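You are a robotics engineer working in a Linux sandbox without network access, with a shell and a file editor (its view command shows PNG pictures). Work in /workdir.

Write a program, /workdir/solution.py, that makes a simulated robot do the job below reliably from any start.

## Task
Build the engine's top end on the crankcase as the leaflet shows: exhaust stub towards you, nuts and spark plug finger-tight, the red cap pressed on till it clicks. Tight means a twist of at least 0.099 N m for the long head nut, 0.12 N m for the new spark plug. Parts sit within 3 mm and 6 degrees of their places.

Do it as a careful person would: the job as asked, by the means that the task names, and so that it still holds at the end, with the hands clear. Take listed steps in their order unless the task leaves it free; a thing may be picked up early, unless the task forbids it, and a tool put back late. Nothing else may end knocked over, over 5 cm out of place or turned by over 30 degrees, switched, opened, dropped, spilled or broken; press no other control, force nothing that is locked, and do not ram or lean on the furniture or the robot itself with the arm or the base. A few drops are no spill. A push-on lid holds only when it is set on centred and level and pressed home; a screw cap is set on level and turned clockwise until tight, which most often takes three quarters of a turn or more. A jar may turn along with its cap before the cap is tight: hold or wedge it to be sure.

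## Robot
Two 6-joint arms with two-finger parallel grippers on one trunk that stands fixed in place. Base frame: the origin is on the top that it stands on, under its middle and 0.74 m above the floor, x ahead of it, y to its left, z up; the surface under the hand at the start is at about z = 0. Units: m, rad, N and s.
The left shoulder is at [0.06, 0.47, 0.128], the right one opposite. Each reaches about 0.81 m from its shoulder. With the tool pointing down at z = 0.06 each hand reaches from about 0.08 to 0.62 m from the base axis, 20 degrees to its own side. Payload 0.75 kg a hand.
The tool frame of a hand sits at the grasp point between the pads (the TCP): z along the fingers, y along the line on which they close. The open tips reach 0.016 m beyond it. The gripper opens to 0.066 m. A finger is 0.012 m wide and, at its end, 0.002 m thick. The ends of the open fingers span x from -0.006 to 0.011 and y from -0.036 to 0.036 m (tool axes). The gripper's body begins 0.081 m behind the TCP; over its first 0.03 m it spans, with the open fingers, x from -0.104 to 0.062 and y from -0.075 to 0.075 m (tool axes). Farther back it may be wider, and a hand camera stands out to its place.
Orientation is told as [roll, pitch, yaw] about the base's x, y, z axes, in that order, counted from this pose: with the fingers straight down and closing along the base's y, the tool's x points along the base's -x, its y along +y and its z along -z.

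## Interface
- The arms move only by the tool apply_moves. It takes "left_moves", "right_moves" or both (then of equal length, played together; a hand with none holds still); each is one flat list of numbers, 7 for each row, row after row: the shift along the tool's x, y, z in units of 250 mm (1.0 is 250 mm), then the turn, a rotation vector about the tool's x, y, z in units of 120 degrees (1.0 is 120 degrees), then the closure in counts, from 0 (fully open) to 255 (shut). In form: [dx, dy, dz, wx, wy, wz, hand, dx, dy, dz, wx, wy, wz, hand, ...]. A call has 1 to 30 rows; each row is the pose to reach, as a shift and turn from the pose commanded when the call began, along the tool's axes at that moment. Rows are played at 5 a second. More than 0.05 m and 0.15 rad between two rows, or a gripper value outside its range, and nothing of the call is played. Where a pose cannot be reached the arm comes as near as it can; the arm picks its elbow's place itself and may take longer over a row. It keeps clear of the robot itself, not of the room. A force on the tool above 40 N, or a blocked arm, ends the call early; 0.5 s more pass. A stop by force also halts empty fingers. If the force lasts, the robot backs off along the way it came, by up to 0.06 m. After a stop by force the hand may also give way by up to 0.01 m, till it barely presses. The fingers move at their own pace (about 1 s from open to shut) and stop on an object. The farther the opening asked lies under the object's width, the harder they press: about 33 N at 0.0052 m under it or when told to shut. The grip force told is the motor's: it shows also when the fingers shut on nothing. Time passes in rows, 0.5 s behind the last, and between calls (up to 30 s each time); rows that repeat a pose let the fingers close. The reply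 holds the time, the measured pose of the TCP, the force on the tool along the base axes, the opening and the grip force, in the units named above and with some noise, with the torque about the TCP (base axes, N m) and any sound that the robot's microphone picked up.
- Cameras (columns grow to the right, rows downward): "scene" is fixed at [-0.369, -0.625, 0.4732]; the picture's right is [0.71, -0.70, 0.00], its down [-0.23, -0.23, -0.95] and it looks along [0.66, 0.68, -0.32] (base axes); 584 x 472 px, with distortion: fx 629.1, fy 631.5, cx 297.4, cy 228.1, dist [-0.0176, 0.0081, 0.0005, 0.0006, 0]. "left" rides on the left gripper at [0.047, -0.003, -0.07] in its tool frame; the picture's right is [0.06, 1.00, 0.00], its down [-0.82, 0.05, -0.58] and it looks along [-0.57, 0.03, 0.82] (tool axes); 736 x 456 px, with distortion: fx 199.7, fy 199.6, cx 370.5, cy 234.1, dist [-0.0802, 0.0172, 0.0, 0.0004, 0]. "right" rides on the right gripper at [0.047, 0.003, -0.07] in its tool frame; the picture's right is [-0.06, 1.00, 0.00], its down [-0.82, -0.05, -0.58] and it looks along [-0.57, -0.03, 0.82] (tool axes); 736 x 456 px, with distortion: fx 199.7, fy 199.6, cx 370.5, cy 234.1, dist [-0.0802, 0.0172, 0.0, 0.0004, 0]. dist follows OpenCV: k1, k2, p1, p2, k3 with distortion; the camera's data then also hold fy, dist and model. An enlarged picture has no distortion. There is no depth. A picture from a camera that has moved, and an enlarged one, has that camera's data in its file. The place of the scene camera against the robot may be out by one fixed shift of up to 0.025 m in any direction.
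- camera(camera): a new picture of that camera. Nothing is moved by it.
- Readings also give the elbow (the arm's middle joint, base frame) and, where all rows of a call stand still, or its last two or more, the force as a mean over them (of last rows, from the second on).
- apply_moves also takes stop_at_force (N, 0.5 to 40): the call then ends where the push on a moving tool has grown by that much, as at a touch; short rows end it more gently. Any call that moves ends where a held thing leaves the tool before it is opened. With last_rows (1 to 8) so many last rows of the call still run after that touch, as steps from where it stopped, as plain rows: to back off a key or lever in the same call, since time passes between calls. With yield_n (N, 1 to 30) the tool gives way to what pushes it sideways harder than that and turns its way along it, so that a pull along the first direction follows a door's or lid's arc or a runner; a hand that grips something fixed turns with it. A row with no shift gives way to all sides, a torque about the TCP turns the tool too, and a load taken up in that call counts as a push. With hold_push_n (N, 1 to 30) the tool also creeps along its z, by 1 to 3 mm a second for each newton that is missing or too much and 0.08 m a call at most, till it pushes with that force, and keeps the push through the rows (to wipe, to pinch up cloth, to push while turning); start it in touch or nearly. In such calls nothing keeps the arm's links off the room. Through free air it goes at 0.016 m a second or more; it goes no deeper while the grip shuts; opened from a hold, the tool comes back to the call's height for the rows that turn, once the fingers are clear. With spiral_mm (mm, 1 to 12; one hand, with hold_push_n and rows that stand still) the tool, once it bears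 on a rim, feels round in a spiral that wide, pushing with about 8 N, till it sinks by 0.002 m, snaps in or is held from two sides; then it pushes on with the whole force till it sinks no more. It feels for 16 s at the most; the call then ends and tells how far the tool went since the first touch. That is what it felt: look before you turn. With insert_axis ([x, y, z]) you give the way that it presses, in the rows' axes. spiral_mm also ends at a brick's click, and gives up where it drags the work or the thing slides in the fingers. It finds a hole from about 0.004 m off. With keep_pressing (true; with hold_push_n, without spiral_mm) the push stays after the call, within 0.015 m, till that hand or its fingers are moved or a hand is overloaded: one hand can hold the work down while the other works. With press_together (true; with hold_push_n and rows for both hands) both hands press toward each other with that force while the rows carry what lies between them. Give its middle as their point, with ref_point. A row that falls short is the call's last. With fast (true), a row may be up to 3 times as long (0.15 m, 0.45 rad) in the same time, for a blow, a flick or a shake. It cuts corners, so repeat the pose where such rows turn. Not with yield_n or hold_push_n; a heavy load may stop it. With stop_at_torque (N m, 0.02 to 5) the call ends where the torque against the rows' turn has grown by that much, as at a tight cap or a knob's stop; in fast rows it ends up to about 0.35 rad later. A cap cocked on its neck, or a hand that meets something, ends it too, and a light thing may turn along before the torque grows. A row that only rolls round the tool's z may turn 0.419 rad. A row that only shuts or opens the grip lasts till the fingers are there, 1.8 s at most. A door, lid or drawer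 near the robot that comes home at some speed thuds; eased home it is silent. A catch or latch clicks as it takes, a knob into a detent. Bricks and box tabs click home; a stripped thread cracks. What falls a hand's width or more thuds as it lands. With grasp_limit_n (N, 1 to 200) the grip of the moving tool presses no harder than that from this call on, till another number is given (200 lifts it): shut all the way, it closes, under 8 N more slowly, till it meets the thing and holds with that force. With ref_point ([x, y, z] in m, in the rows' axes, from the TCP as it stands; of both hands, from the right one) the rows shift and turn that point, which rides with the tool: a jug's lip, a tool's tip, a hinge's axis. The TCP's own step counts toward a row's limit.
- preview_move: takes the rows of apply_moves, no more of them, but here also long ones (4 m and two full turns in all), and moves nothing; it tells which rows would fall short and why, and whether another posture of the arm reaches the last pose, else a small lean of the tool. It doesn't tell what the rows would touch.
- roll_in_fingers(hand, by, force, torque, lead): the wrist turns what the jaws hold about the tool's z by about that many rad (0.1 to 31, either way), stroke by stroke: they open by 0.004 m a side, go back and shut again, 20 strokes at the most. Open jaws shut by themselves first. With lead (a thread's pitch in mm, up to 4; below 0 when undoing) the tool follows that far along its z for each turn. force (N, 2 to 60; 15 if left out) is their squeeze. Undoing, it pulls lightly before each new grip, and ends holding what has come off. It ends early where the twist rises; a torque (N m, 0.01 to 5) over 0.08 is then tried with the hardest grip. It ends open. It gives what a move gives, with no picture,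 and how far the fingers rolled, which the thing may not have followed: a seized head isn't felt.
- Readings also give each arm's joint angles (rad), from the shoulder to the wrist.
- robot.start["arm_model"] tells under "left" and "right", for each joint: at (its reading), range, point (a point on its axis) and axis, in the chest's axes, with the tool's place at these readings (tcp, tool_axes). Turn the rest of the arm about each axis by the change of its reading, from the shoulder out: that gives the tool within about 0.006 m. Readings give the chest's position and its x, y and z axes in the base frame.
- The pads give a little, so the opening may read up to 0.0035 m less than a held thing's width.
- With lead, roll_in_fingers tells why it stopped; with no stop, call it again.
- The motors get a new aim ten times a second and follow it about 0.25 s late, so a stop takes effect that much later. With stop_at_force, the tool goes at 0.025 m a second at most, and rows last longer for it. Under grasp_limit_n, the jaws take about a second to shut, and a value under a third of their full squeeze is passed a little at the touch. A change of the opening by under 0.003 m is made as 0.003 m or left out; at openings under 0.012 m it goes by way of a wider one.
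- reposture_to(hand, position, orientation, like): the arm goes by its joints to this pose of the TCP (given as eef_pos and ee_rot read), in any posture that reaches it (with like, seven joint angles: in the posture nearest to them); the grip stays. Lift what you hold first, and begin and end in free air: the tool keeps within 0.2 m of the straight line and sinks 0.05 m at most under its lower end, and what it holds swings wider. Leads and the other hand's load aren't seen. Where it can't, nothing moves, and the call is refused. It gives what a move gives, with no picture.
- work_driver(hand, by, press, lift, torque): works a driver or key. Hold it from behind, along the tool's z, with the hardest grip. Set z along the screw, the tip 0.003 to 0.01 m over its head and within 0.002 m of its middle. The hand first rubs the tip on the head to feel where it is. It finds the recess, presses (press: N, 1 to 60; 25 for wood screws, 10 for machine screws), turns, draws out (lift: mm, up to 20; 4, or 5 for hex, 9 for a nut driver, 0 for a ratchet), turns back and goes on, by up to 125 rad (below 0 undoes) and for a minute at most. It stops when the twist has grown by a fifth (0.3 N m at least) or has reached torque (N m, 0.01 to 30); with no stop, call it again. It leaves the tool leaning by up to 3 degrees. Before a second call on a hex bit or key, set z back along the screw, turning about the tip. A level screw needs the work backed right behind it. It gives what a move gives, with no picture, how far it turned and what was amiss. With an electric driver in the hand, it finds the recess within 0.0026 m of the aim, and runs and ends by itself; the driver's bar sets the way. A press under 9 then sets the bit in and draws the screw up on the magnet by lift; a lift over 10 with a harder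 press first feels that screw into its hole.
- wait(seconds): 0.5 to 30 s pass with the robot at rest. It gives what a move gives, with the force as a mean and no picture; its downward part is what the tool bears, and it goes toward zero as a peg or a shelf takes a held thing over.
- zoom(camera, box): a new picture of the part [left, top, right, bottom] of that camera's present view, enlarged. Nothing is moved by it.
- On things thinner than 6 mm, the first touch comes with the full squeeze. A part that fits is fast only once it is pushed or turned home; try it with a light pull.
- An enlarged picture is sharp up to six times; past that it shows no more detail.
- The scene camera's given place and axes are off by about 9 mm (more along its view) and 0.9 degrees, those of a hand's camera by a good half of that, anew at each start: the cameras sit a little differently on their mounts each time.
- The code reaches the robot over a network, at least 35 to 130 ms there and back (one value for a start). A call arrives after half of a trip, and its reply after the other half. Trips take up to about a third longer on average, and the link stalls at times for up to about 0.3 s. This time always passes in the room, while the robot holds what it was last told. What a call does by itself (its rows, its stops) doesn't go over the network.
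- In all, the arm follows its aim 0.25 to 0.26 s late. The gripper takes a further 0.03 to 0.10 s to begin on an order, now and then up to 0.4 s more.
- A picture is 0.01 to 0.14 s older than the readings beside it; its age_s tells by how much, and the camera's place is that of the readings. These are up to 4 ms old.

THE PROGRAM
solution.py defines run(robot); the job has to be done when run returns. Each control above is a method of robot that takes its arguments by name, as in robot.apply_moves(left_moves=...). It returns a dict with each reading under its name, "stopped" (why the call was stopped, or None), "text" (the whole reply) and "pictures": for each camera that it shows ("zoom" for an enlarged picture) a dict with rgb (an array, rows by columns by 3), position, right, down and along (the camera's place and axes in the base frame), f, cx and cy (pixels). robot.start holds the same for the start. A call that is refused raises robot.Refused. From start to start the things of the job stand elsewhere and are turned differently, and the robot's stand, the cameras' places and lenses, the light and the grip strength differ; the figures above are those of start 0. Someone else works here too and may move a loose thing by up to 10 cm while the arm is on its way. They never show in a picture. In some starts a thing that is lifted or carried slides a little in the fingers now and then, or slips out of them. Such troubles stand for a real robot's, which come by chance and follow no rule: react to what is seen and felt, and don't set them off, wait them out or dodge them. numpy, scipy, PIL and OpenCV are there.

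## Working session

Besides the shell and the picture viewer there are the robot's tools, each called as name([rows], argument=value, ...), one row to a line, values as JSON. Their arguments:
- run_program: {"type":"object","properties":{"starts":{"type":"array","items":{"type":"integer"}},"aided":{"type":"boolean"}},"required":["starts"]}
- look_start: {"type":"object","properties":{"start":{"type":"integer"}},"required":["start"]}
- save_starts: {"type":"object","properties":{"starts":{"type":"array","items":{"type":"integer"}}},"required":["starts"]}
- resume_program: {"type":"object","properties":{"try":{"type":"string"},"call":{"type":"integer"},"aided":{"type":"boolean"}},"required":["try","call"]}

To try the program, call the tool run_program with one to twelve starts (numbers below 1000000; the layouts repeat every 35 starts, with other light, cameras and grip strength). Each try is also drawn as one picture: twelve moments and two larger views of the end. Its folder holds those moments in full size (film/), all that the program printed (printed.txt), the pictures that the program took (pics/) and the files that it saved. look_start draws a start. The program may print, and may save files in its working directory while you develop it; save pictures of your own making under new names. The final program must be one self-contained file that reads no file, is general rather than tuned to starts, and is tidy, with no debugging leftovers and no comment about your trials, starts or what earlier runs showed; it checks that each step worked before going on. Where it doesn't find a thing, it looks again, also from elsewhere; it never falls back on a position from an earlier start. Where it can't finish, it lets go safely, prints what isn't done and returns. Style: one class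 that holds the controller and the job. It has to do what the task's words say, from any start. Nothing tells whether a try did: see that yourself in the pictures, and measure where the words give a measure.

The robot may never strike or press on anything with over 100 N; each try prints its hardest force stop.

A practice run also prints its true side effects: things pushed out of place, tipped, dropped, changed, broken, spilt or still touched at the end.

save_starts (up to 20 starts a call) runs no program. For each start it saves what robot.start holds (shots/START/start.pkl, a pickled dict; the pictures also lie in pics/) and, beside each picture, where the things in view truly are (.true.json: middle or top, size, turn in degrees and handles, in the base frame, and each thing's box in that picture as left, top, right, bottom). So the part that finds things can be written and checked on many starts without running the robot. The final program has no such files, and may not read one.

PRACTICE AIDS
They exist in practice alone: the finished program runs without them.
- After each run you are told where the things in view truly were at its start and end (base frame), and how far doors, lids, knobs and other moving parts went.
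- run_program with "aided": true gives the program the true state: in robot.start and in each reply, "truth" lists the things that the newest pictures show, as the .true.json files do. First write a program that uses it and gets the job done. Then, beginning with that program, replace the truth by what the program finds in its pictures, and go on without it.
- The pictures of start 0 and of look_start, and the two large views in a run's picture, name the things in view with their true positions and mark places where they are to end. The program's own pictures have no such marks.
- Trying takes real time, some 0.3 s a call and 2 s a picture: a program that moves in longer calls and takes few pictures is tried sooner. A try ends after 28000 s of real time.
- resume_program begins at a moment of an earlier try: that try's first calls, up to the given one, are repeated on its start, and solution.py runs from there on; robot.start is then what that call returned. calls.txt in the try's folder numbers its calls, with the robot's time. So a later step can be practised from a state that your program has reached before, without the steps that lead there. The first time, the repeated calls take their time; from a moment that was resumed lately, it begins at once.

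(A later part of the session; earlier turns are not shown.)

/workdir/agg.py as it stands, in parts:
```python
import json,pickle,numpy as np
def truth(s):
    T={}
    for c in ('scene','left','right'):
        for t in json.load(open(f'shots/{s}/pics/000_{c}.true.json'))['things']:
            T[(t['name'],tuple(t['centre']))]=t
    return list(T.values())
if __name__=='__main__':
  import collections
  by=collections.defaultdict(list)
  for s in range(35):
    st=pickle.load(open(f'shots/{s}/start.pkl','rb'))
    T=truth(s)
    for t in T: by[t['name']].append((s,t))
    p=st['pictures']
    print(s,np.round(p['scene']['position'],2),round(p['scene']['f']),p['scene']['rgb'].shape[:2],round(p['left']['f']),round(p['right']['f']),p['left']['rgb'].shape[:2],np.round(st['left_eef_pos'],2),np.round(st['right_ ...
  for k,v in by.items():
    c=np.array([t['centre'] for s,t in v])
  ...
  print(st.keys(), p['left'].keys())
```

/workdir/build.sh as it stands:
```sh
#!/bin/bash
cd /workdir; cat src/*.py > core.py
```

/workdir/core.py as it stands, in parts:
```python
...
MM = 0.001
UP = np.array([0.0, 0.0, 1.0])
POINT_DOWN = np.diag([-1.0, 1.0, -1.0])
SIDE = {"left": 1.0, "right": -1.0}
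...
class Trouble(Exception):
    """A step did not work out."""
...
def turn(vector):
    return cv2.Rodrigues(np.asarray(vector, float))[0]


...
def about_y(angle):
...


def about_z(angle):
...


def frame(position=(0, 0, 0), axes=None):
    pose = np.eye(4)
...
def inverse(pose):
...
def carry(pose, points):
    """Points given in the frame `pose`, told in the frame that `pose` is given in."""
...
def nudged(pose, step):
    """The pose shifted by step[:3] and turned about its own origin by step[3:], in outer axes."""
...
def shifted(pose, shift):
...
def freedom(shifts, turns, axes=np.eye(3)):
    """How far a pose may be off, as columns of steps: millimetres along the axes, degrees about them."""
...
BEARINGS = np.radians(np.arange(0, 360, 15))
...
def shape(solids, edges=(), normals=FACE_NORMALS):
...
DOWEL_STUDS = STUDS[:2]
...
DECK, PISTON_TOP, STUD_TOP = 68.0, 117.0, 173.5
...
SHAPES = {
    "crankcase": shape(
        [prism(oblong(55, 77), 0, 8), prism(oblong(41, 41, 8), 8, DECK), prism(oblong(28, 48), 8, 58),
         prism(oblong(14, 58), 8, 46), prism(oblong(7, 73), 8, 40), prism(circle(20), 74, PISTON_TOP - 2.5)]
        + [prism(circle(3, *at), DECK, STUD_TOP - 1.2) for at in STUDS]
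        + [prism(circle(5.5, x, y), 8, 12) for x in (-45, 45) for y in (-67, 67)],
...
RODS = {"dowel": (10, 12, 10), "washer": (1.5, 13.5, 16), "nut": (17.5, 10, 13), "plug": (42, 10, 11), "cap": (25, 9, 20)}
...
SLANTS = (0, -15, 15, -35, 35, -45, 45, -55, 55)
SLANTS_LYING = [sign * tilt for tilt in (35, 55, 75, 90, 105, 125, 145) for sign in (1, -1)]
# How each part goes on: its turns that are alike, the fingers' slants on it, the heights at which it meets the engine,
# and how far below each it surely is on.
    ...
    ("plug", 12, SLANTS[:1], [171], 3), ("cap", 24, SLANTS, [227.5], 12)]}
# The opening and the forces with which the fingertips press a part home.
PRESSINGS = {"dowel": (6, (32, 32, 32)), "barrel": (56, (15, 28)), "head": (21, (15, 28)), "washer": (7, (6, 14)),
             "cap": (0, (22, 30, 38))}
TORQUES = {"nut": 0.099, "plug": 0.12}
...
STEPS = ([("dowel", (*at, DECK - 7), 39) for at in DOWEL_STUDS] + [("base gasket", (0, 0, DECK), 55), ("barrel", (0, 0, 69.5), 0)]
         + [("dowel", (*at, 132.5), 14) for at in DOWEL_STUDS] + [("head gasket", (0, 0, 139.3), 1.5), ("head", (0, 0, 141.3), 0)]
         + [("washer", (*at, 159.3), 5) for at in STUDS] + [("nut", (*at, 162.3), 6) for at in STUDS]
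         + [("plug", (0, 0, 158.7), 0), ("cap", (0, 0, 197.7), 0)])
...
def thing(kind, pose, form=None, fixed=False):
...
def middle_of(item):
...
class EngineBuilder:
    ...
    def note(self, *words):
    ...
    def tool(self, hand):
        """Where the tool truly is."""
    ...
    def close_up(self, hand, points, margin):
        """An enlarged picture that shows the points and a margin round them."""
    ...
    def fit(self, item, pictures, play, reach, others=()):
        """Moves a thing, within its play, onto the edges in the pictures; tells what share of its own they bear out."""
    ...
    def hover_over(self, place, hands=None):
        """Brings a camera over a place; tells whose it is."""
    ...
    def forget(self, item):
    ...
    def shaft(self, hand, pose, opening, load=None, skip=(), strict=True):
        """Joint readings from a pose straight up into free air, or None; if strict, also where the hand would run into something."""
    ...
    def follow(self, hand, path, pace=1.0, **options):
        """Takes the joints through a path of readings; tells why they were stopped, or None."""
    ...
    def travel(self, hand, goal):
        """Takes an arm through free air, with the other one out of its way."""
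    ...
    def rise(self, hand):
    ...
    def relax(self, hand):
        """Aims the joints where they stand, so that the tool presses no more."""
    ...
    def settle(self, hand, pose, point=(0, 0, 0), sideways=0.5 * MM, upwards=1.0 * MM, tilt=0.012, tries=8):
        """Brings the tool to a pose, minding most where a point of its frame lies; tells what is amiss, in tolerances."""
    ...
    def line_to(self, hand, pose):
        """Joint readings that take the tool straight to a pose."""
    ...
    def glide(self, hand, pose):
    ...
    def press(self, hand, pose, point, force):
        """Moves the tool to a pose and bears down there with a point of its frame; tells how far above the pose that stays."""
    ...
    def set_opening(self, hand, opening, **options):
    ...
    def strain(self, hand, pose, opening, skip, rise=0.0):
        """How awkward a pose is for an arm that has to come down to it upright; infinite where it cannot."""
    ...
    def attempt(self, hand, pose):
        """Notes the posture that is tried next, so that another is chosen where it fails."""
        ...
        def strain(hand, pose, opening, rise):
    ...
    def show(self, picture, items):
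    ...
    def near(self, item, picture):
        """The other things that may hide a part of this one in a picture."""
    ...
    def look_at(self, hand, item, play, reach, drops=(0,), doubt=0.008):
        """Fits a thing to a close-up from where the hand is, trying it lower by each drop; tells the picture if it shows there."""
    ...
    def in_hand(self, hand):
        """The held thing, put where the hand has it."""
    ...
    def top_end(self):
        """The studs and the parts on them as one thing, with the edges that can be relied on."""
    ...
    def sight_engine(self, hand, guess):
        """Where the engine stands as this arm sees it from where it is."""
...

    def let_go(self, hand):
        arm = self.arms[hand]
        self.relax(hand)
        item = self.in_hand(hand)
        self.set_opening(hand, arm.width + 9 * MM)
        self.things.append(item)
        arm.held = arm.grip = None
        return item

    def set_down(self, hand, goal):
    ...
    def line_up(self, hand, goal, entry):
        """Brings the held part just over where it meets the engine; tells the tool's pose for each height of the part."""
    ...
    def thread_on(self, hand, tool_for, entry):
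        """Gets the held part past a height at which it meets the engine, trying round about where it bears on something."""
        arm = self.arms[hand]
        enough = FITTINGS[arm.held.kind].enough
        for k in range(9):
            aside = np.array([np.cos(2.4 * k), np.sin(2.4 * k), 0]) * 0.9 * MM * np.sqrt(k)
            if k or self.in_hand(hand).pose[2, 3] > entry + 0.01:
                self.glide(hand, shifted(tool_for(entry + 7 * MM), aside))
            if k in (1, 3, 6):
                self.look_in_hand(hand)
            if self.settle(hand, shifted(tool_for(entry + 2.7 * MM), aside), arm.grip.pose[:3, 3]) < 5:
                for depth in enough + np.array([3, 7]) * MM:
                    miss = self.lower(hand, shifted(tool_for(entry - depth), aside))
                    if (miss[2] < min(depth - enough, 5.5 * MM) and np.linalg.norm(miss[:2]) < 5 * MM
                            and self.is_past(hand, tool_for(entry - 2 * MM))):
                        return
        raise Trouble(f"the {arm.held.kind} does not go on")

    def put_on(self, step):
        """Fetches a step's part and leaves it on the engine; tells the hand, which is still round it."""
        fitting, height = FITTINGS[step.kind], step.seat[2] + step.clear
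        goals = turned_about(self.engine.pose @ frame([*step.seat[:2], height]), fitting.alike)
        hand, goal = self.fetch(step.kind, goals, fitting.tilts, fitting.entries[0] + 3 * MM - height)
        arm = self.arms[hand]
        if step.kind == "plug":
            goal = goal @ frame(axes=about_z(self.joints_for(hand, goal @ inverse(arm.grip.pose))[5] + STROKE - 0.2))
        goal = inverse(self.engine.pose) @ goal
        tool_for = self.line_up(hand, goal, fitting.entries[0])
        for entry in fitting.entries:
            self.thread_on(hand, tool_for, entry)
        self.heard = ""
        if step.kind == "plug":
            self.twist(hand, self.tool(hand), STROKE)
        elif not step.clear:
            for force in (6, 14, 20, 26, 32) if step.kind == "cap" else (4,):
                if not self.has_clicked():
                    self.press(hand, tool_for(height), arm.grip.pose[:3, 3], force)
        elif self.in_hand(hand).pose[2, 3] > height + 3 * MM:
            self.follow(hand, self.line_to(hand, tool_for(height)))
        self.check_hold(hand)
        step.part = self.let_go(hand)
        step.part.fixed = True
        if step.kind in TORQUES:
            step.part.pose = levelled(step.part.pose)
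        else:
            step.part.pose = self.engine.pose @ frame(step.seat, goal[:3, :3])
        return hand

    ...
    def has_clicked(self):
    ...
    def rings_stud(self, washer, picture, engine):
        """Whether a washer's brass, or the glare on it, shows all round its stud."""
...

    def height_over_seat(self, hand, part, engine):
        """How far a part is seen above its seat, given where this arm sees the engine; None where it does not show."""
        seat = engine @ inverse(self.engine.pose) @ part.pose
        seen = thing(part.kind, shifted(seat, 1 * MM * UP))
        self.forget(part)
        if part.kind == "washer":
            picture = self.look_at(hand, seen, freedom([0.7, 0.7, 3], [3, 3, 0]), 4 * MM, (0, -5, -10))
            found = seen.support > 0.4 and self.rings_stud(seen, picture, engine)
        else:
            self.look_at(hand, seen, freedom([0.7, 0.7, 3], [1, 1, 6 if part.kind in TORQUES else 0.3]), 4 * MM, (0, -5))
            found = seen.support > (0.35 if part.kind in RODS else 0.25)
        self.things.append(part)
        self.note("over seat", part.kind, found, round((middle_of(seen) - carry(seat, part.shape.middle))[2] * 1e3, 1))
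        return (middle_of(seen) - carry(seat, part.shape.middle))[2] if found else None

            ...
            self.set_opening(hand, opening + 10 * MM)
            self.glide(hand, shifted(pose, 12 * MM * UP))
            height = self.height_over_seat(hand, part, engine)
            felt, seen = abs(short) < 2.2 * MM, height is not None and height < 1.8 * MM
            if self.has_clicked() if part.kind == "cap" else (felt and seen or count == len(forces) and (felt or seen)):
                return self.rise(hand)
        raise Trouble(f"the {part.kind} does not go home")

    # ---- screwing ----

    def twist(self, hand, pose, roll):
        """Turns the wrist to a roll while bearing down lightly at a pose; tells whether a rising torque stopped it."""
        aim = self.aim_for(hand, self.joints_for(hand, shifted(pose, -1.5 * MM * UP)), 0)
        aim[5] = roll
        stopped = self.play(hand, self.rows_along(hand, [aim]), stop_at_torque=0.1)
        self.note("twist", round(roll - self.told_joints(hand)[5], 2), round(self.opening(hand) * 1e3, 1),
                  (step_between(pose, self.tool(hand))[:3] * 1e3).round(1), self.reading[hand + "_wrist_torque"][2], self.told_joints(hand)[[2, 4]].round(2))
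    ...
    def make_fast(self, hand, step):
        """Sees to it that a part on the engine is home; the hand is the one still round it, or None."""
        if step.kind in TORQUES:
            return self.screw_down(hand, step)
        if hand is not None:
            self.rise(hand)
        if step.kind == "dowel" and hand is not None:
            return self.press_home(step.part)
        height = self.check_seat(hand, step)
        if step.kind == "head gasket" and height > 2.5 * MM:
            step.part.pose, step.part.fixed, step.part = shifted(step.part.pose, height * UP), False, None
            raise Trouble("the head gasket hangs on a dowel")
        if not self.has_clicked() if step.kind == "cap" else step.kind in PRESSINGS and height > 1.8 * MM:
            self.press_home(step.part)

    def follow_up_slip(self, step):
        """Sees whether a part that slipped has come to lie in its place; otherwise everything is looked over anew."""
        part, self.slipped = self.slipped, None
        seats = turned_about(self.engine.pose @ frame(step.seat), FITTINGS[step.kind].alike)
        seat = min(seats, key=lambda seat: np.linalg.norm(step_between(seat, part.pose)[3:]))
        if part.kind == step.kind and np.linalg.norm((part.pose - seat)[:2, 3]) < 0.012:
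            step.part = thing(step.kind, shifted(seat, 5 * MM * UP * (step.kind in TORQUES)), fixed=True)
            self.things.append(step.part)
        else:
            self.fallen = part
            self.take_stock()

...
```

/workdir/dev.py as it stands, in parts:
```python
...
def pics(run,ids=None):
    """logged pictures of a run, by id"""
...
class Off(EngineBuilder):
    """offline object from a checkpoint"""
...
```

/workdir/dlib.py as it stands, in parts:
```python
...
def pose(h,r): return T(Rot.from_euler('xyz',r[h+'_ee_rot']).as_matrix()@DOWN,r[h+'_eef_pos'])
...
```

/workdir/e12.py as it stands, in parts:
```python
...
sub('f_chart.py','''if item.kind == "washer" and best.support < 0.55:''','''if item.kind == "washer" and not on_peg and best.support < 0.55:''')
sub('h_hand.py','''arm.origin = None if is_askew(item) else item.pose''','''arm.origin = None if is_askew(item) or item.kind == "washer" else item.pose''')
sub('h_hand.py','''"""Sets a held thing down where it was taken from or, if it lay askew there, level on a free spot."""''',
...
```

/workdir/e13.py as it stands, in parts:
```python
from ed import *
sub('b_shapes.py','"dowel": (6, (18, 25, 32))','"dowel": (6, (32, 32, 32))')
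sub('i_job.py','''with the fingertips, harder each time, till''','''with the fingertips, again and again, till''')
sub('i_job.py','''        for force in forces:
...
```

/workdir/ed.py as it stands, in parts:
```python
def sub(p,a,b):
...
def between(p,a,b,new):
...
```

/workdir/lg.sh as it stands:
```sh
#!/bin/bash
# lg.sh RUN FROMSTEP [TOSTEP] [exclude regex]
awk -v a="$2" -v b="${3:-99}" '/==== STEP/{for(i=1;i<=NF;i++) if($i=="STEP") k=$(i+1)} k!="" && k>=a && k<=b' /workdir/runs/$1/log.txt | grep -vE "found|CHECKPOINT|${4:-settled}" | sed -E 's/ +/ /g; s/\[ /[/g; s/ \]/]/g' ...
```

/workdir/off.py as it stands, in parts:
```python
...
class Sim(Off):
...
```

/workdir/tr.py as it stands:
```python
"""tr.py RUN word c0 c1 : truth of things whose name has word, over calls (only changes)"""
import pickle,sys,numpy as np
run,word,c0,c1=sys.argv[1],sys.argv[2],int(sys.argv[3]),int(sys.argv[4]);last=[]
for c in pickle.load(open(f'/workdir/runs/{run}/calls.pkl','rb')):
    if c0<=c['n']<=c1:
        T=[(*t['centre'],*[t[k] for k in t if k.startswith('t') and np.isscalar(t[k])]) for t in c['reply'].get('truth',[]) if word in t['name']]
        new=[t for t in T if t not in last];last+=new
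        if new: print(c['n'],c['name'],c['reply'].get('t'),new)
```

```bash
cd /workdir && cat > an81.py <<'E'
from dev import *
import re,sys
ims=[]
for d in sorted(glob.glob(f'runs/03[45]_start*')):
    run=d[5:];L=open(d+'/log.txt').read().split('\n')
    for i,l in enumerate(L):
        m=re.search(r'==== STEP (\d+)',l)
        if m: k=int(m.group(1))
        m=re.search(r'CHECKPOINT (\w+)',l)
        if m: ck=m.group(1)
        m=re.search(r'\[(\d+) p(\d+)\] over seat (\w+ gasket) (\w+) (.*)',l)
        if m:
            b=Off(run,ck);N=[];b.note=lambda *a:N.append(a);b.show=lambda *a:0
            for a in b.arms.values(): a.held=None
            n=int(m.group(2));P=pics(run,[n-1,n]);p=P[n]
            top=b.top_end();b.fit(top,[P[n-1]],freedom([2,2,1],[.2,.2,.7]),4*MM)
            seat=top.pose@frame(np.array(STEPS[k][1])*MM)
            R=[thing(m.group(3),seat@frame(r*MM*UP,turn([t,t,0]))) for r,t in ((0,0),(7,0),(4,.06),(4,-.06))]
            b.things=[t for t in b.things if t.kind!=m.group(3)]
            out=[]
            for j,r in enumerate(R):
                others=b.near(r,p)
                s=b.fit(r,[p],freedom([1,1,1],[1.5,1.5,.5] if j>1 else [.3,.3,.5]),3*MM,others)
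                h=carry(inverse(seat)@r.pose,np.array([[-28,28,0],[28,-28,0]])*MM)[:,2]*1e3
                out.append('%.2f(%4.1f %4.1f)'%(s,*h))
            print(run,m.group(3)[:4],m.group(5).rjust(5),*out)
E
python an81.py | sort -k2,2 -s
```

```text
034_start142 base  -0.5 0.62(-0.4 -0.4) 0.41( 6.2  6.2) 0.50( 6.6  0.9) 0.48(-0.8  5.4)
034_start143 base  -1.5 0.70(-1.3 -1.3) 0.40( 6.9  6.9) 0.49( 6.8  0.3) 0.56(-1.4  3.3)
034_start149 base  -1.1 0.66(-1.0 -1.0) 0.49( 6.3  6.3) 0.54( 5.5  1.2) 0.49( 0.3  7.6)
034_start150 base   2.0 0.54(-0.9 -0.9) 0.39( 6.8  6.7) 0.45( 6.9  1.8) 0.47( 1.7  4.4)
034_start153 base  -0.8 0.70(-0.7 -0.7) 0.50( 7.3  7.3) 0.56( 7.2  0.1) 0.50( 1.1  7.0)
034_start156 base  -0.3 0.63(-0.3 -0.3) 0.44( 6.7  6.7) 0.51( 5.9 -0.1) 0.44( 2.5  7.4)
034_start164 base  -0.1 0.66(-0.2 -0.2) 0.46( 8.2  8.2) 0.50( 7.3  2.4) 0.53( 0.2  6.6)
034_start166 base  -0.8 0.64(-0.7 -0.7) 0.42( 6.3  6.2) 0.50( 5.7 -0.9) 0.50(-0.7  5.2)
034_start168 base   4.3 0.42(-0.0  0.0) 0.47( 5.4  5.3) 0.43( 7.0  3.4) 0.59( 0.3  6.1)
034_start171 base  -0.3 0.56(-0.3 -0.3) 0.46( 7.4  7.4) 0.47( 7.8  3.2) 0.54( 1.2  5.4)
035_start177 base  -0.3 0.64(-0.3 -0.3) 0.50( 6.7  6.7) 0.48( 6.0  2.0) 0.52( 2.0  7.7)
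035_start179 base  -0.6 0.65(-0.6 -0.5) 0.50( 6.8  6.8) 0.58( 5.3 -0.5) 0.55(-0.1  5.9)
035_start180 base  -0.2 0.68(-0.2 -0.2) 0.50( 6.8  6.8) 0.49( 6.7  2.4) 0.56(-0.2  4.7)
035_start181 base  -0.5 0.69(-0.4 -0.4) 0.51( 7.3  7.3) 0.50( 6.7  0.8) 0.51( 2.3  7.8)
035_start184 base  -0.1 0.64(-0.1 -0.0) 0.42( 5.0  5.0) 0.46( 7.6  1.8) 0.56(-0.5  5.6)
035_start186 base   0.3 0.63( 0.2  0.2) 0.46( 6.9  7.0) 0.57( 5.2  0.3) 0.52( 2.0  4.8)
035_start187 base  -0.5 0.72(-0.4 -0.4) 0.47( 5.9  5.9) 0.56( 6.1  1.1) 0.51( 0.8  6.9)
035_start189 base  -0.7 0.48(-0.6 -0.5) 0.42( 6.4  6.4) 0.40( 7.8  0.3) 0.40( 1.3  7.4)
035_start192 base   1.0 0.47( 0.8  0.6) 0.42( 7.8  7.9) 0.45( 7.7  0.3) 0.40( 1.3  7.2)
035_start193 base  -0.7 0.54(-0.6 -0.6) 0.35( 7.5  7.5) 0.38( 6.3  0.9) 0.40( 1.1  7.1)
034_start142 head  -0.3 0.81(-0.3 -0.2) 0.39( 6.2  6.3) 0.53( 4.1 -0.7) 0.49(-1.2  5.2)
034_start143 head  -0.7 0.84(-0.6 -0.6) 0.39( 6.2  6.2) 0.51( 5.4 -2.1) 0.61(-2.4  4.4)
034_start149 head  -0.1 0.81(-0.2 -0.1) 0.44( 6.0  6.0) 0.60( 6.2 -0.6) 0.56(-0.1  6.1)
034_start150 head  -0.6 0.78(-0.6 -0.5) 0.37( 6.8  6.9) 0.43( 5.2  1.2) 0.48( 0.1  6.4)
034_start153 head  -0.6 0.75(-0.6 -0.6) 0.39( 6.4  6.5) 0.63( 3.7 -0.8) 0.48(-0.1  6.3)
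034_start156 head  -0.6 0.76(-0.6 -0.5) 0.39( 6.4  6.4) 0.64( 3.0 -1.3) 0.46(-1.0  6.5)
034_start164 head  -0.2 0.81(-0.1 -0.1) 0.44( 5.5  5.6) 0.56( 4.5 -0.9) 0.53( 0.5  5.9)
034_start166 head  -1.0 0.78(-0.9 -0.8) 0.40( 7.1  7.1) 0.62( 2.5 -1.3) 0.53(-1.2  5.7)
034_start168 head  -0.4 0.84(-0.4 -0.4) 0.42( 6.9  6.8) 0.51( 4.7 -1.1) 0.54(-0.1  7.1)
034_start171 head  -0.9 0.75(-0.8 -0.9) 0.39( 7.1  7.2) 0.57( 5.1 -0.8) 0.50(-0.6  7.9)
035_start177 head  -0.5 0.82(-0.4 -0.4) 0.38( 6.0  6.1) 0.72( 0.8 -0.8) 0.55(-1.4  3.7)
035_start179 head   1.0 0.35( 0.8  0.8) 0.35( 6.9  6.9) 0.33( 5.5 -0.7) 0.33(-0.4  5.3)
035_start180 head  -0.4 0.79(-0.4 -0.3) 0.39( 6.9  7.1) 0.69( 0.9 -0.4) 0.44(-1.0  5.4)
035_start181 head  -0.2 0.83(-0.2 -0.1) 0.43( 7.4  7.3) 0.53( 5.2 -0.4) 0.50( 0.2  6.0)
035_start184 head  -1.4 0.81(-1.3 -1.4) 0.43( 7.0  6.9) 0.51( 7.1 -0.5) 0.52(-0.8  7.0)
035_start186 head  -0.7 0.80(-0.6 -0.6) 0.44( 6.4  6.4) 0.60( 7.4 -0.3) 0.55(-0.3  6.1)
035_start187 head  -0.2 0.84(-0.2 -0.2) 0.53( 5.1  5.1) 0.58( 4.0 -1.4) 0.72(-2.3  4.4)
035_start189 head  -0.5 0.77(-0.5 -0.5) 0.42( 7.0  7.0) 0.54( 6.0 -0.5) 0.56(-0.7  5.0)
035_start192 head  -0.3 0.81(-0.4 -0.3) 0.47( 5.3  5.4) 0.61( 5.3 -0.4) 0.59(-0.7  6.3)
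035_start193 head  -0.8 0.83(-0.8 -0.8) 0.41( 6.9  6.9) 0.60( 2.9 -0.8) 0.52(-1.4  5.7)
```

```bash
cd /workdir && cat ed.py && cat > /tmp/e.py <<'E'
from ed import *
between('i_job.py','    def height_over_seat(','    # ---- screwing ----','''    def see_gasket(self, hand, kind, seat):
        """A gasket as it best fits a close-up: flat on its seat, or hanging on either dowel or on both."""
        picture = self.close_up(hand, carry(seat, SHAPES[kind].points), 5 * MM)
        slant = self.engine.pose[:3, :3] @ [0.06, 0.06, 0]
        rivals = [thing(kind, nudged(seat, np.r_[rise * MM * UP, side * slant])) for rise, side in ((0, 0), (7, 0), (4, 1), (4, -1))]
        for rival, tilt in zip(rivals, (0.3, 0.3, 1.5, 1.5)):
            rival.support = self.fit(rival, [picture], freedom([1, 1, 1], [tilt, tilt, 0.5]), 3 * MM, self.near(rival, picture))
        self.note("gasket", [round(rival.support, 2) for rival in rivals])
        self.show(picture, [max(rivals, key=lambda rival: rival.support)])
        return max(rivals, key=lambda rival: rival.support)

    def heights_over_seat(self, hand, part, engine):
        """How far an arm sees a part's middle, or a gasket's dowel holes, above the seat; None where the part does not show."""
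        seat = engine @ inverse(self.engine.pose) @ part.pose
        seen = thing(part.kind, shifted(seat, 1 * MM * UP))
        marks = middle_of(seen)[None]
        self.forget(part)
        if part.kind in GASKETS:
            seen = self.see_gasket(hand, part.kind, seat)
            marks = marks + np.pad(DOWEL_STUDS, ((0, 0), (0, 1))) @ engine[:3, :3].T * MM
            found = seen.support > GASKETS[part.kind]
        elif part.kind == "washer":
            picture = self.look_at(hand, seen, freedom([0.7, 0.7, 3], [3, 3, 0]), 4 * MM, (0, -5, -10))
            found = seen.support > 0.4 and self.rings_stud(seen, picture, engine)
        else:
            self.look_at(hand, seen, freedom([0.7, 0.7, 3], [1, 1, 6 if part.kind in TORQUES else 0.3]), 4 * MM, (0, -5))
            found = seen.support > (0.35 if part.kind in RODS else 0.25)
        self.things.append(part)
        heights = (carry(seen.pose @ inverse(seat), marks) - marks)[:, 2]
        self.note("over seat", part.kind, found, *(heights * 1e3).round(1))
        return heights if found else None

    def check_seat(self, hand, step):
        """How far a step's part stands above its seat; the step is undone where two looks do not show it there."""
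        for look in range(2):
            if look or hand is None:
                hand = self.hover_over(middle_of(step.part)[:2] - [0.05, 0])
            heights = self.heights_over_seat(hand, step.part, self.sight_engine(hand, self.engine.pose))
            if heights is not None:
                return heights
        self.forget(step.part)
        self.fallen, step.part = step.part, None
        raise Trouble(f"the {step.kind} is not in its place on the engine")

    def plan_touch(self, part, place, opening, bearings):
        """The arm and the pose that best bring the fingertips to a place on a part, their lowest point, and the free air over it."""
        options = []
        for tilt in (-38,) if place[2, 3] < PISTON_TOP * MM else (0, -15, 15, -28, -38, -50):
            tip = np.array([3.5 - 4 * np.sign(tilt), 0, 16]) * MM
            for azimuth in bearings:
                pose = place @ frame(axes=about_z(azimuth) @ about_y(np.radians(tilt)) @ POINT_DOWN) @ frame(-tip)
                options += [(self.strain(hand, shifted(pose, -MM * UP), opening + 5 * MM, [part], 0.012) + abs(tilt) / 30, hand, pose, tip)
                            for hand in SIDE]
        for cost, hand, pose, tip in sorted(options, key=lambda option: option[0]):
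            path = cost < np.inf and self.shaft(hand, shifted(pose, 10 * MM * UP), opening + 10 * MM, skip=[part])
            if path:
                self.note("touch", part.kind, hand, round(cost, 1), round(pose[2, 2], 2))
                return hand, pose, tip, path[-1]
        raise Trouble(f"no arm gets its fingertips to the {part.kind}")

    def tips_over(self, part, place, opening, bearings):
        """Brings fingertips just over a place on a part; tells the hand, its pose at the place, its lowest point and where it sees the engine."""
        hand, pose, tip, above = self.plan_touch(part, place, opening, bearings)
        self.attempt(hand, pose)
        self.set_opening(hand, opening + 10 * MM)
        self.travel(hand, above)
        engine = self.sight_engine(hand, self.engine.pose)
        pose = engine @ inverse(self.engine.pose) @ pose
        self.glide(hand, shifted(pose, 12 * MM * UP))
        return hand, pose, tip, engine

    def press_home(self, part):
        """Presses a part home with the fingertips, again and again, till it is felt and seen or heard to be there."""
        opening, forces = PRESSINGS[part.kind][0] * MM, PRESSINGS[part.kind][1]
        top = part.pose @ frame(part.shape.edges[:, 2].max() * UP)
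        hand, pose, tip, engine = self.tips_over(part, top, opening, BEARINGS[::6 if part.kind == "barrel" else 1])
        for count, force in enumerate(forces, 1):
            self.settle(hand, shifted(pose, 10 * MM * UP), tip)
            self.set_opening(hand, opening)
            short = self.press(hand, pose, tip, force)
            self.relax(hand)
            self.set_opening(hand, opening + 10 * MM)
            self.glide(hand, shifted(pose, 12 * MM * UP))
            heights = self.heights_over_seat(hand, part, engine)
            felt, seen = abs(short) < 2.2 * MM, heights is not None and heights.max() < 1.8 * MM
            if self.has_clicked() if part.kind == "cap" else (felt and seen or count == len(forces) and (felt or seen)):
                return self.rise(hand)
        raise Trouble(f"the {part.kind} does not go home")

    def nudge_corner(self, step, stud):
        """Pushes the corner at which a gasket hangs on a dowel to and fro between the open fingertips, so that it drops."""
        place = self.engine.pose @ frame(step.seat + np.array([*stud, 4.2]) * MM, about_z(np.arctan2(stud[1], stud[0])))
        hand, pose, tip, _ = self.tips_over(step.part, place, 28 * MM, BEARINGS[[0, 1, 11, 12, 13, 23]])
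        self.glide(hand, pose)
        for aside in (7.5, -7.5):
            self.settle(hand, pose, tip, sideways=1.5 * MM, tries=3)
            self.follow(hand, self.line_to(hand, pose @ frame([0, aside * MM, 0])) + self.line_to(hand, pose)[-1:], 0.05)
        self.rise(hand)

    def ease_down(self, step, heights):
        """Sees to it that a gasket lies flat, given how high it was seen at the dowels."""
        if heights.max() > 3 * MM:
            self.nudge_corner(step, DOWEL_STUDS[heights.argmax()])
            if self.check_seat(None, step).max() > 3 * MM:
                raise Trouble(f"the {step.kind} hangs on a dowel")

''')
between('i_job.py','        height = self.check_seat(hand, step)\n        if step.kind == "head gasket"','    def follow_up_slip','''        heights = self.check_seat(hand, step)
        if step.kind in GASKETS:
            self.ease_down(step, heights)
        elif not self.has_clicked() if step.kind == "cap" else step.kind in PRESSINGS and heights.max() > 1.8 * MM:
            self.press_home(step.part)

''')
sub('i_job.py','fitting.entries[0] + 3 * MM - height','fitting.entry + 3 * MM - height')
sub('i_job.py','''        tool_for = self.line_up(hand, goal, fitting.entries[0])
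        for entry in fitting.entries:
            self.thread_on(hand, tool_for, entry)
''','''        tool_for = self.line_up(hand, goal, fitting.entry)
        self.thread_on(hand, tool_for, fitting.entry)
''')
sub('i_job.py','''            if k or self.in_hand(hand).pose[2, 3] > entry + 0.01:
''','''            if k:
''')
sub('i_job.py','Gets the held part past a height at which','Gets the held part past the height at which')
between('b_shapes.py','# How each part goes on:','# The opening and the forces','''# How each part goes on: its turns that are alike, the fingers' slants on it, the height at which it meets the engine,
# and how far below that it surely is on.
FITTINGS = {kind: Record(alike=alike, tilts=tilts, entry=entry * MM, enough=enough * MM) for kind, alike, tilts, entry, enough in [
    ("dowel", 24, SLANTS[:3], STUD_TOP, 4.5), ("base gasket", 4, SLANTS, STUD_TOP, 4.5),
    ("barrel", 1, (0, -10, 10, -18, 18), STUD_TOP, 4.5), ("head gasket", 4, SLANTS, STUD_TOP, 4.5),
    ("head", 2, SLANTS[:5], STUD_TOP, 4.5), ("washer", 24, SLANTS[:5], STUD_TOP, 4.5), ("nut", 12, (0, -12, 12), STUD_TOP, 3),
    ("plug", 12, SLANTS[:1], 171, 3), ("cap", 24, SLANTS, 227.5, 12)]}
# The share of its edges that has to show for a gasket to count as being on the studs.
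GASKETS = {"base gasket": 0.36, "head gasket": 0.45}
''')
sub('b_shapes.py','("head gasket", (0, 0, 139.3), 1.5)','("head gasket", (0, 0, 139.3), 22)')
sub('h_hand.py','''        self.set_opening(hand, arm.width + 9 * MM)
        self.things.append(item)
''','''        self.set_opening(hand, arm.width + 9 * MM)
        if item.kind == "head":
            self.unwedge(hand)
        self.things.append(item)
''')
sub('h_hand.py','''    def let_go(self, hand):
''','''    def unwedge(self, hand):
        """Draws fingertips that cannot open, since they have slid in between the head's boss and its fins, out half open."""
        width, pose = self.arms[hand].width, self.tool(hand)
        for slack in (1.7, 1.0, 2.4, 1.4, 2.0):
            if self.opening(hand) > width + 5 * MM:
                return
            self.glide(hand, pose)
            self.set_opening(hand, width + slack * MM)
            self.glide(hand, shifted(pose, 7 * MM * UP))
            self.set_opening(hand, width + 9 * MM)

    def let_go(self, hand):
''')
E
PYTHONPATH=. python /tmp/e.py && ./build.sh && grep -n "entries\|height_over_seat\|pressing_pose" src/*.py *.py | grep -v "^core.py" | cut -c1-120; cat off.py | head -40
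```

```text
def sub(p,a,b):
    p='/workdir/src/'+p;s=open(p).read();assert a in s,(p,a);open(p,'w').write(s.replace(a,b))
def between(p,a,b,new):
    p='/workdir/src/'+p;s=open(p).read();i=s.index(a);j=s.index(b,i) if b else len(s);open(p,'w').write(s[:i]+new+s[j:])
an79.py:18:            r=b.height_over_seat(p.hand,w,top.pose);w.pose=top.pose@frame(np.array(STEPS[k][1])*MM)
e12.py:47:between('i_job.py','''    def height_over_seat(''','''    def check_seat(''','''    def rings_stud(self, washe
e12.py:59:    def height_over_seat(self, hand, part, engine):
off.py:36:            hand,_=s.fetch(kind,goals,f.tilts,f.entries[0]+3*MM-h)
"""offline planning world from the found layouts"""
from dev import *
import agg
class Sim(Off):
    verbose=False
    def __init__(s,layout):
        super().__init__('024_start14','s6');s.failed=[];s.doubts=[];s.log=[];s.fallen=s.slipped=None
        for a in s.arms.values(): a.held=a.grip=None;a.errors=a.errors*0
        s.things=pickle.load(open(f'/workdir/v/world{layout}.pkl','rb'))
        for t in s.things:
            if t.kind in SHAPES: t.shape=SHAPES[t.kind]
        s.wall=[carry(t.pose,t.shape.points)[:,0].max()-.02 for t in s.things if t.kind=='leaflet'][0]
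        s.engine=[t for t in s.things if t.kind=='crankcase'][0]
    def note(s,*a):
        if s.verbose: print(*a)
    def opening(s,hand): return s.gap
    def locate(s,kind): return s.target
    def examine(s,item): s.log.append('clear %s %s'%(item.kind,middle_of(item)[:2].round(3)));return item
    def pick(s,item,o):
        item.pose=o.start;a=s.arms[o.hand];s.gap=o.grasp.width;s.forget(item)
        a.held,a.grip=item,thing(item.kind,inverse(o.grasp.pose));s.log.append((o.hand[0],round(o.cost,1)))
        try: s.route(o.hand,s.free_air_over(o.hand,o.start@o.grasp.pose)[-1],s.free_air_over(o.hand,o.goal@o.grasp.pose)[-1])
        except Trouble as e: s.log.append(str(e))
    def set_down(s,hand,goal):
        a=s.arms[hand];a.held.pose=goal;s.things.append(a.held);a.held=a.grip=None
    def seat(s,k,item=None):
        kind,seat,clear=STEPS[k]
        if item is None: item=next((t for t in s.things if t.kind==kind and not t.fixed),None)
        if item is not None: s.forget(item)
        s.things.append(thing(kind,s.engine.pose@frame(np.array(seat)*MM),fixed=True))
    def trial(s,k,item):
        kind,seat,clear=STEPS[k];f=FITTINGS[kind];s.log=[];s.target=item;h=(seat[2]+clear)*MM;pose=item.pose
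        if kind=='barrel': s.clear_corners()
        goals=turned_about(s.engine.pose@frame([seat[0]*MM,seat[1]*MM,h]),f.alike)
        try:
            hand,_=s.fetch(kind,goals,f.tilts,f.entries[0]+3*MM-h)
            s.arms[hand].held=s.arms[hand].grip=None;s.things.append(item)
        except Trouble as e: s.log.append('FAIL '+str(e))
        item.pose=pose
        return s.log
```

```bash
cd /workdir && sed -i 's/f.entries\[0\]/f.entry/' off.py && cat > an82.py <<'E'
from off import *
import sys
seen=set()
for L in range(35):
    b=Sim(L);key=tuple(b.engine.pose[:2,3].round(2));out=[]
    for k in range(7):
        b.seat(k)
        if k in (2,6):
            part=b.things[-1]
            for stud in DOWEL_STUDS:
                place=b.engine.pose@frame(np.array(STEPS[k][1])*MM+np.array([*stud,4.2])*MM,about_z(np.arctan2(stud[1],stud[0])))
                N=[];b.note=lambda *a:N.append(a)
                try: b.plan_touch(part,place,28*MM,BEARINGS[[0,1,11,12,13,23]]);out.append('%s%.0f'%(N[-1][2][0],N[-1][3]))
                except Trouble: out.append('NO')
    print(L,key,*out,end=' | ')
E
python an82.py; echo; grep -h TROUBLE runs/035_start{177,180,181,184,186,187,189,192,193}/log.txt | sed -E 's/^\[[0-9]+ p[0-9]+\] //' | sort | uniq -c; grep -n -B14 -A12 "TROUBLE the plug" runs/035_start181/log.txt | sed -E 's/ +/ /g' | cut -c1-150;  grep -n -B10 -A6 "TROUBLE a place" runs/035_start192/log.txt | sed -E 's/ +/ /g' | cut -c1-150
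```

```text
0 (0.29, -0.03) l3 r3 r2 r2 | 1 (0.3, 0.07) l3 r3 l2 l2 | 2 (0.31, -0.03) l3 r3 l2 r2 | 3 (0.3, 0.02) l3 r3 l2 l2 | 4 (0.3, 0.07) l3 r3 l2 l2 | 5 (0.3, -0.03) l3 r3 r2 r2 | 6 (0.3, -0.03) l3 r3 l2 r2 | 7 (0.24, 0.02) l3 r3 l2 r2 | 8 (0.25, 0.02) l3 r3 l2 r2 | 9 (0.29, -0.03) l3 r3 r2 r2 | 10 (0.29, 0.02) l3 r3 l2 r2 | 11 (0.29, -0.03) l3 r3 r2 r2 | 12 (0.25, -0.03) l3 r3 r2 r2 | 13 (0.29, -0.03) l3 r3 r2 r2 | 14 (0.25, 0.02) l3 r3 l2 r2 | 15 (0.29, -0.03) l3 r3 r2 r2 | 16 (0.3, 0.07) l3 r3 l2 l2 | 17 (0.3, -0.03) l3 r3 r2 r2 | 18 (0.29, 0.07) l3 r3 l2 l2 | 19 (0.29, -0.03) l3 r3 r2 r2 | 20 (0.3, -0.03) l3 r3 r2 r2 | 21 (0.24, 0.02) l3 r3 l2 r2 | 22 (0.25, 0.02) l3 r3 l2 r2 | 23 (0.29, 0.07) l3 r3 l2 l2 | 24 (0.3, -0.03) l3 r3 r2 r2 | 25 (0.24, 0.12) l3 r3 l2 l2 | 26 (0.29, 0.17) l3 l4 l2 l2 | 27 (0.3, 0.07) l3 r3 l2 l2 | 28 (0.24, 0.02) l3 r3 l2 r2 | 29 (0.29, 0.08) l3 r3 l2 l2 | 30 (0.29, 0.02) l3 r3 l2 r2 | 31 (0.29, -0.03) l3 r3 r2 r2 | 32 (0.25, 0.02) l3 r3 l2 r2 | 33 (0.25, 0.02) l3 r3 l2 r2 | 34 (0.29, -0.03) l3 r3 r2 r2 | 
      1 TROUBLE a place is out of the left arm's reach
      3 TROUBLE the dowel is no longer where it was
      1 TROUBLE the head gasket does not go on
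      1 TROUBLE the nut is no longer where it was
      1 TROUBLE the plug is not in its place on the engine
733-[1333 p300] twist 0.0 19.8 [ 0.9 -0.4 1.5] 0.02 [0.77 1.86]
734-[1336 p301] hexagon 0.58 * [ 0.2 1.4 165.4] 0.25
735-[1339 p301] settled 2 [ 0.6 -0.2 -0.2 -0.5 -3.6 1.3]
736-[1342 p301] twist 0.01 19.8 [-0.7 -1. 4.4] 0.0 [0.81 1.82]
737-[1345 p302] hexagon 0.22 0 [ -0.6 1.4 164.6] -0.03
738-[1348 p302] settled 2 [ 0.1 0.2 -0.3 -7.1 3.2 -0.1]
739-[1351 p302] twist 0.01 0.0 [-0.5 -0.6 3. ] 0.08 [0.82 1.81]
740-[1354 p303] hexagon 0.2 * [ -0.7 2. 166.5] 0.2
741-[1356 p304] studs 0.61 [-0.2 -0.2 -0.1 -1.3 2.4 2.2]
742-[1357 p305] look plug [0.22, 0.16] [ 1.4 -1.2 3.6 8.8 9.4 9.1]
743-[1357 p305] over seat plug False 4.6
744-[1360 p306] studs 0.52 [-0.7 0.8 0.7 0.4 0.5 -0.8]
745-[1361 p307] look plug [0.25, 0.25] [-0.4 -0.8 4.5 -5.7 -1.8 48.1]
746-[1361 p307] over seat plug False 5.5
747:[1361 p307] TROUBLE the plug is not in its place on the engine
748-[1365 p307] TRY plug t 2117.0 real 3551 cpu 168
749-[1365 p307] CHECKPOINT t18 call 1365
750-[1367 p308] examine plug [0.05, 0.05, 0.05, 0.05, 0.05, 0.09] True [ 0.4278 -0.1161 0.0341]
751-[1417 p331] board 0.83 0.46 [ 0.358 -0.2135 0. ]
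752-[1417 p331] found cap True 0.87 0.47 False [ 0.3987 -0.0281 0.0106]
753-[1417 p331] found plug True 0.84 0.46 False [0.3705 0.2114 0.0115]
754-[1417 p331] found cap False 0.46 0.22 False [ 0.3318 -0.0842 0.0178]
755-[1417 p331] found cap False 0.43 0.21 False [0.2628 0.0326 0.018 ]
756-[1417 p331] found cap False 0.42 0.27 True [ 0.3834 -0.0254 0.0254]
757-[1417 p331] found cap False 0.36 0.24 True [ 0.4126 -0.0294 0.025 ]
758-[1417 p331] found cap False 0.33 0.27 True [ 0.2762 -0.0944 0.0327]
759-[1420 p332] examine plug [0.51, 0.18, 0.21, 0.52, 0.24, 0.51, 0.52, 0.53] False [0.3708 0.2116 0.0131]
535-[926 p230] plan nut right 1.99 84 [1.36 0.14 2.12 0.32 0.87 1.65] [0.98 0.54 0.91 0.17 1.56 2.5 ]
536-[926 p230] plan nut left 9.04 168 [-1.23 0.18 2.39 2.95 0.21 -2.96] [-1.12 0.42 1.94 -0.74 1.27 -0.67]
537-[926 p230] plan nut left 1.84 72 [-1.63 0.25 1.96 0.19 1.04 -2.21] [-1.02 0.52 0.93 -0.12 1.49 0.6 ]
538-[926 p230] plan nut left 9.03 168 [-1.23 0.18 2.39 2.95 0.21 -2.96] [-0.99 0.49 1.81 -0.66 1.37 -0.63]
539-[926 p230] plan nut left 1.81 84 [-1.47 0.25 1.95 0.21 1.01 -2.06] [-1.02 0.52 0.93 -0.12 1.49 0.6 ]
540-[926 p230] plan nut left 9.12 168 [-1.23 0.18 2.39 2.95 0.21 -2.96] [-0.98 0.4 1.97 1.34 0.49 1.31]
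541-[926 p230] plan nut left 1.78 72 [-0.78 0.49 1.57 -0.02 0.86 0.06] [-1.02 0.52 0.93 -0.12 1.49 0.6 ]
542-[926 p230] plan nut left 9.03 168 [-1.23 0.18 2.39 2.95 0.21 -2.96] [-0.76 0.44 1.89 -0.83 1.2 -0.77]
543-[926 p230] plan nut left 1.79 72 [-1.26 0.24 1.97 0.25 0.86 -1.37] [-1.02 0.52 0.93 -0.12 1.49 0.6 ]
544-[930 p231] look nut [0.7] [ 0.3 1.3 -0.2 0.3 5.2 0.9]
545:[930 p231] TROUBLE a place is out of the left arm's reach
546-[934 p231] TRY nut t 1362.0 real 2393 cpu 120
547-[934 p231] CHECKPOINT t16 call 934
548-[937 p232] examine nut [0.56, 0.18, 0.12, 0.56, 0.39, 0.47, 0.56] False [0.4063 0.0221 0.0072]
549-[937 p232] plan nut left 3.47 192 [-0.65 0.84 1.16 -0.85 1.22 1.89] [-0.71 0.69 1.42 -0.99 0.7 -1.55]
550-[937 p232] plan nut left 2.91 60 [-0.89 0.86 0.9 -0.05 1.16 0.22] [-1.02 0.52 0.93 -0.12 1.49 0.6 ]
551-[937 p232] plan nut left 4.94 264 [-0.61 0.88 1.17 -1.02 1.27 2.02] [-1.36 0.44 1.78 -0.69 0.43 -2.06]
```

```bash
cd /workdir && W=150 ./lg.sh 035_start181 16 16 "examine|colour|plan" | head -62; python tr.py 035_start181 plug 1290 1365 | cut -c1-120
```

```text
[1286 p287] ==== STEP 16 plug
[1286 p287] TRY plug t 1974.1 real 3291 cpu 156
[1292 p289] look plug [0.56] [3.1 -1.1 1.5 -2. -41. 2.9]
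[1294 p290] look plug [0.54] [-0.3 -0.2 -0.6 21. -12.3 2.2]
[1295 p290] settled 1 [-0.9 -0.1 0.8 12.5 -5.4 -1.2]
[1296 p290] settled 0 [-0.1 -0.4 -0.5 -1. -2. -2.4]
[1297 p291] look plug [0.53] [-0.2 0.7 -0.3 5.6 20.6 0.9]
[1298 p291] closed 0.0099 [0.3 0. 0.5 8.4 15.7 7.3]
[1302 p292] look plug [0.45, 0.21, 0.36, 0.18] [0.1 -0.6 -0.3 3.1 15.8 -8.2]
[1303 p292] settled 0 [-0.9 0. -0.6 1.5 4. -3.8]
[1304 p292] pressed 1.5 [-0.4 -0.4 0.1] [1.4, 2.2, 11.8] 
[1314 p294] look plug [0.45] [-0.5 1.5 -0. 0. 0. 43.4]
[1316 p295] look plug [0.53] [0.1 -0.7 0.5 0. 0. -2.3]
[1316 p295] settled 0 [0. -1.1 1.3 8.5 -1.3 -0.4]
[1317 p295] settled 0 [0.1 0. -0.6 2.7 -0.9 -0.2]
[1318 p296] look plug [0.53] [0. -0.1 -0.1 0. 0. -0.6]
[1319 p296] closed 0.0198 [-0. -0.1 0.8 0.1 -2.8 0.8]
[1322 p297] look plug [0.61, 0.54, 0.5, 0.28] [0.6 -0.3 0. 10.7 -15.5 0.]
[1323 p298] studs 0.57 [-0.6 -0. 1.1 -0.6 0.6 -0.6]
[1326 p298] settled 1 [0.4 -0.2 -1.7 0.7 -1.2 2.4]
[1327 p299] look plug [0.62, 0.55, 0.5, 0.3] [0.2 0.1 0.2 -0.5 -1.3 0.9]
[1328 p300] studs 0.56 [-0.3 -0.3 -0.6 -0.2 0.5 0.8]
[1330 p300] settled 2 [0.3 0.1 0.2 6.5 -2.5 3.]
[1331 p300] lowered [0.1 0.6 2.6] [16.1, 29.4, 10.6]
[1333 p300] twist 0.0 19.8 [0.9 -0.4 1.5] 0.02 [0.77 1.86]
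[1336 p301] hexagon 0.58 * [0.2 1.4 165.4] 0.25
[1339 p301] settled 2 [0.6 -0.2 -0.2 -0.5 -3.6 1.3]
[1342 p301] twist 0.01 19.8 [-0.7 -1. 4.4] 0.0 [0.81 1.82]
[1345 p302] hexagon 0.22 0 [-0.6 1.4 164.6] -0.03
[1348 p302] settled 2 [0.1 0.2 -0.3 -7.1 3.2 -0.1]
[1351 p302] twist 0.01 0.0 [-0.5 -0.6 3.] 0.08 [0.82 1.81]
[1354 p303] hexagon 0.2 * [-0.7 2. 166.5] 0.2
[1356 p304] studs 0.61 [-0.2 -0.2 -0.1 -1.3 2.4 2.2]
[1357 p305] look plug [0.22, 0.16] [1.4 -1.2 3.6 8.8 9.4 9.1]
[1357 p305] over seat plug False 4.6
[1360 p306] studs 0.52 [-0.7 0.8 0.7 0.4 0.5 -0.8]
[1361 p307] look plug [0.25, 0.25] [-0.4 -0.8 4.5 -5.7 -1.8 48.1]
[1361 p307] over seat plug False 5.5
[1361 p307] TROUBLE the plug is not in its place on the engine
[1365 p307] TRY plug t 2117.0 real 3551 cpu 168
[1417 p331] board 0.83 0.46 [0.358 -0.2135 0.]
[1423 p333] look plug [0.48] [-1.9 -3.5 -0.2 1.7 1.4 -0.5]
[1425 p334] look plug [0.56] [0.4 0.3 -0.7 11.7 -2.2 0.9]
[1428 p334] settled 3 [0.3 1.1 1.1 -3.6 -5.2 3.2]
[1433 p334] settled 4 [0.2 -0.8 -0.2 5.8 2.7 0.8]
[1434 p335] look plug [0.64] [-0.1 0.5 -0.8 5.9 2.7 2.1]
[1435 p335] closed 0.0099 [0.6 -0.2 0.5 -9.7 -8.2 3.3]
[1438 p336] look plug [0.59, 0.49, 0.49, 0.17] [-0.2 0. -0.3 -4.5 -13.9 -2.6]
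[1441 p336] settled 2 [0.8 1.2 -0.4 -0.1 -3.1 3.3]
[1442 p336] pressed 1.5 [-0.3 -1.1 0.2] [0.4, -0.4, 9.8] thud
[1451 p338] look plug [0.44] [-1.9 1.6 0.2 0. 0. 5.6]
[1453 p339] look plug [0.42] [0.2 0.4 0.1 0. 0. 0.3]
[1453 p339] settled 0 [0. 0.8 1.4 5.5 0.2 0.4]
[1454 p339] settled 0 [-0.1 -0. -0. -0.3 1.2 0.3]
[1455 p340] look plug [0.49] [0.3 -0. 0.3 0. 0. 1.9]
[1456 p340] closed 0.0198 [-0.1 -0.2 -0.3 -0.4 1.1 -2.2]
[1459 p341] look plug [0.62, 0.54, 0.4, 0.27] [0.4 -0.4 0.7 15.2 -22.5 0.8]
[1460 p342] studs 0.58 [-0.7 -0.2 1.6 0.1 0.5 -0.8]
[1463 p342] settled 1 [0.1 0.3 0.6 0.4 -1.8 -0.4]
[1464 p343] look plug [0.61, 0.52, 0.5, 0.25] [0.1 0.1 0.2 -4.7 2.6 -1.7]
[1465 p344] studs 0.55 [-0. -0.1 -1.5 -0.8 1.1 1.4]
[1466 p344] settled 1 [-0. 0.2 -0.6 4.6 -3.8 2.1]
```

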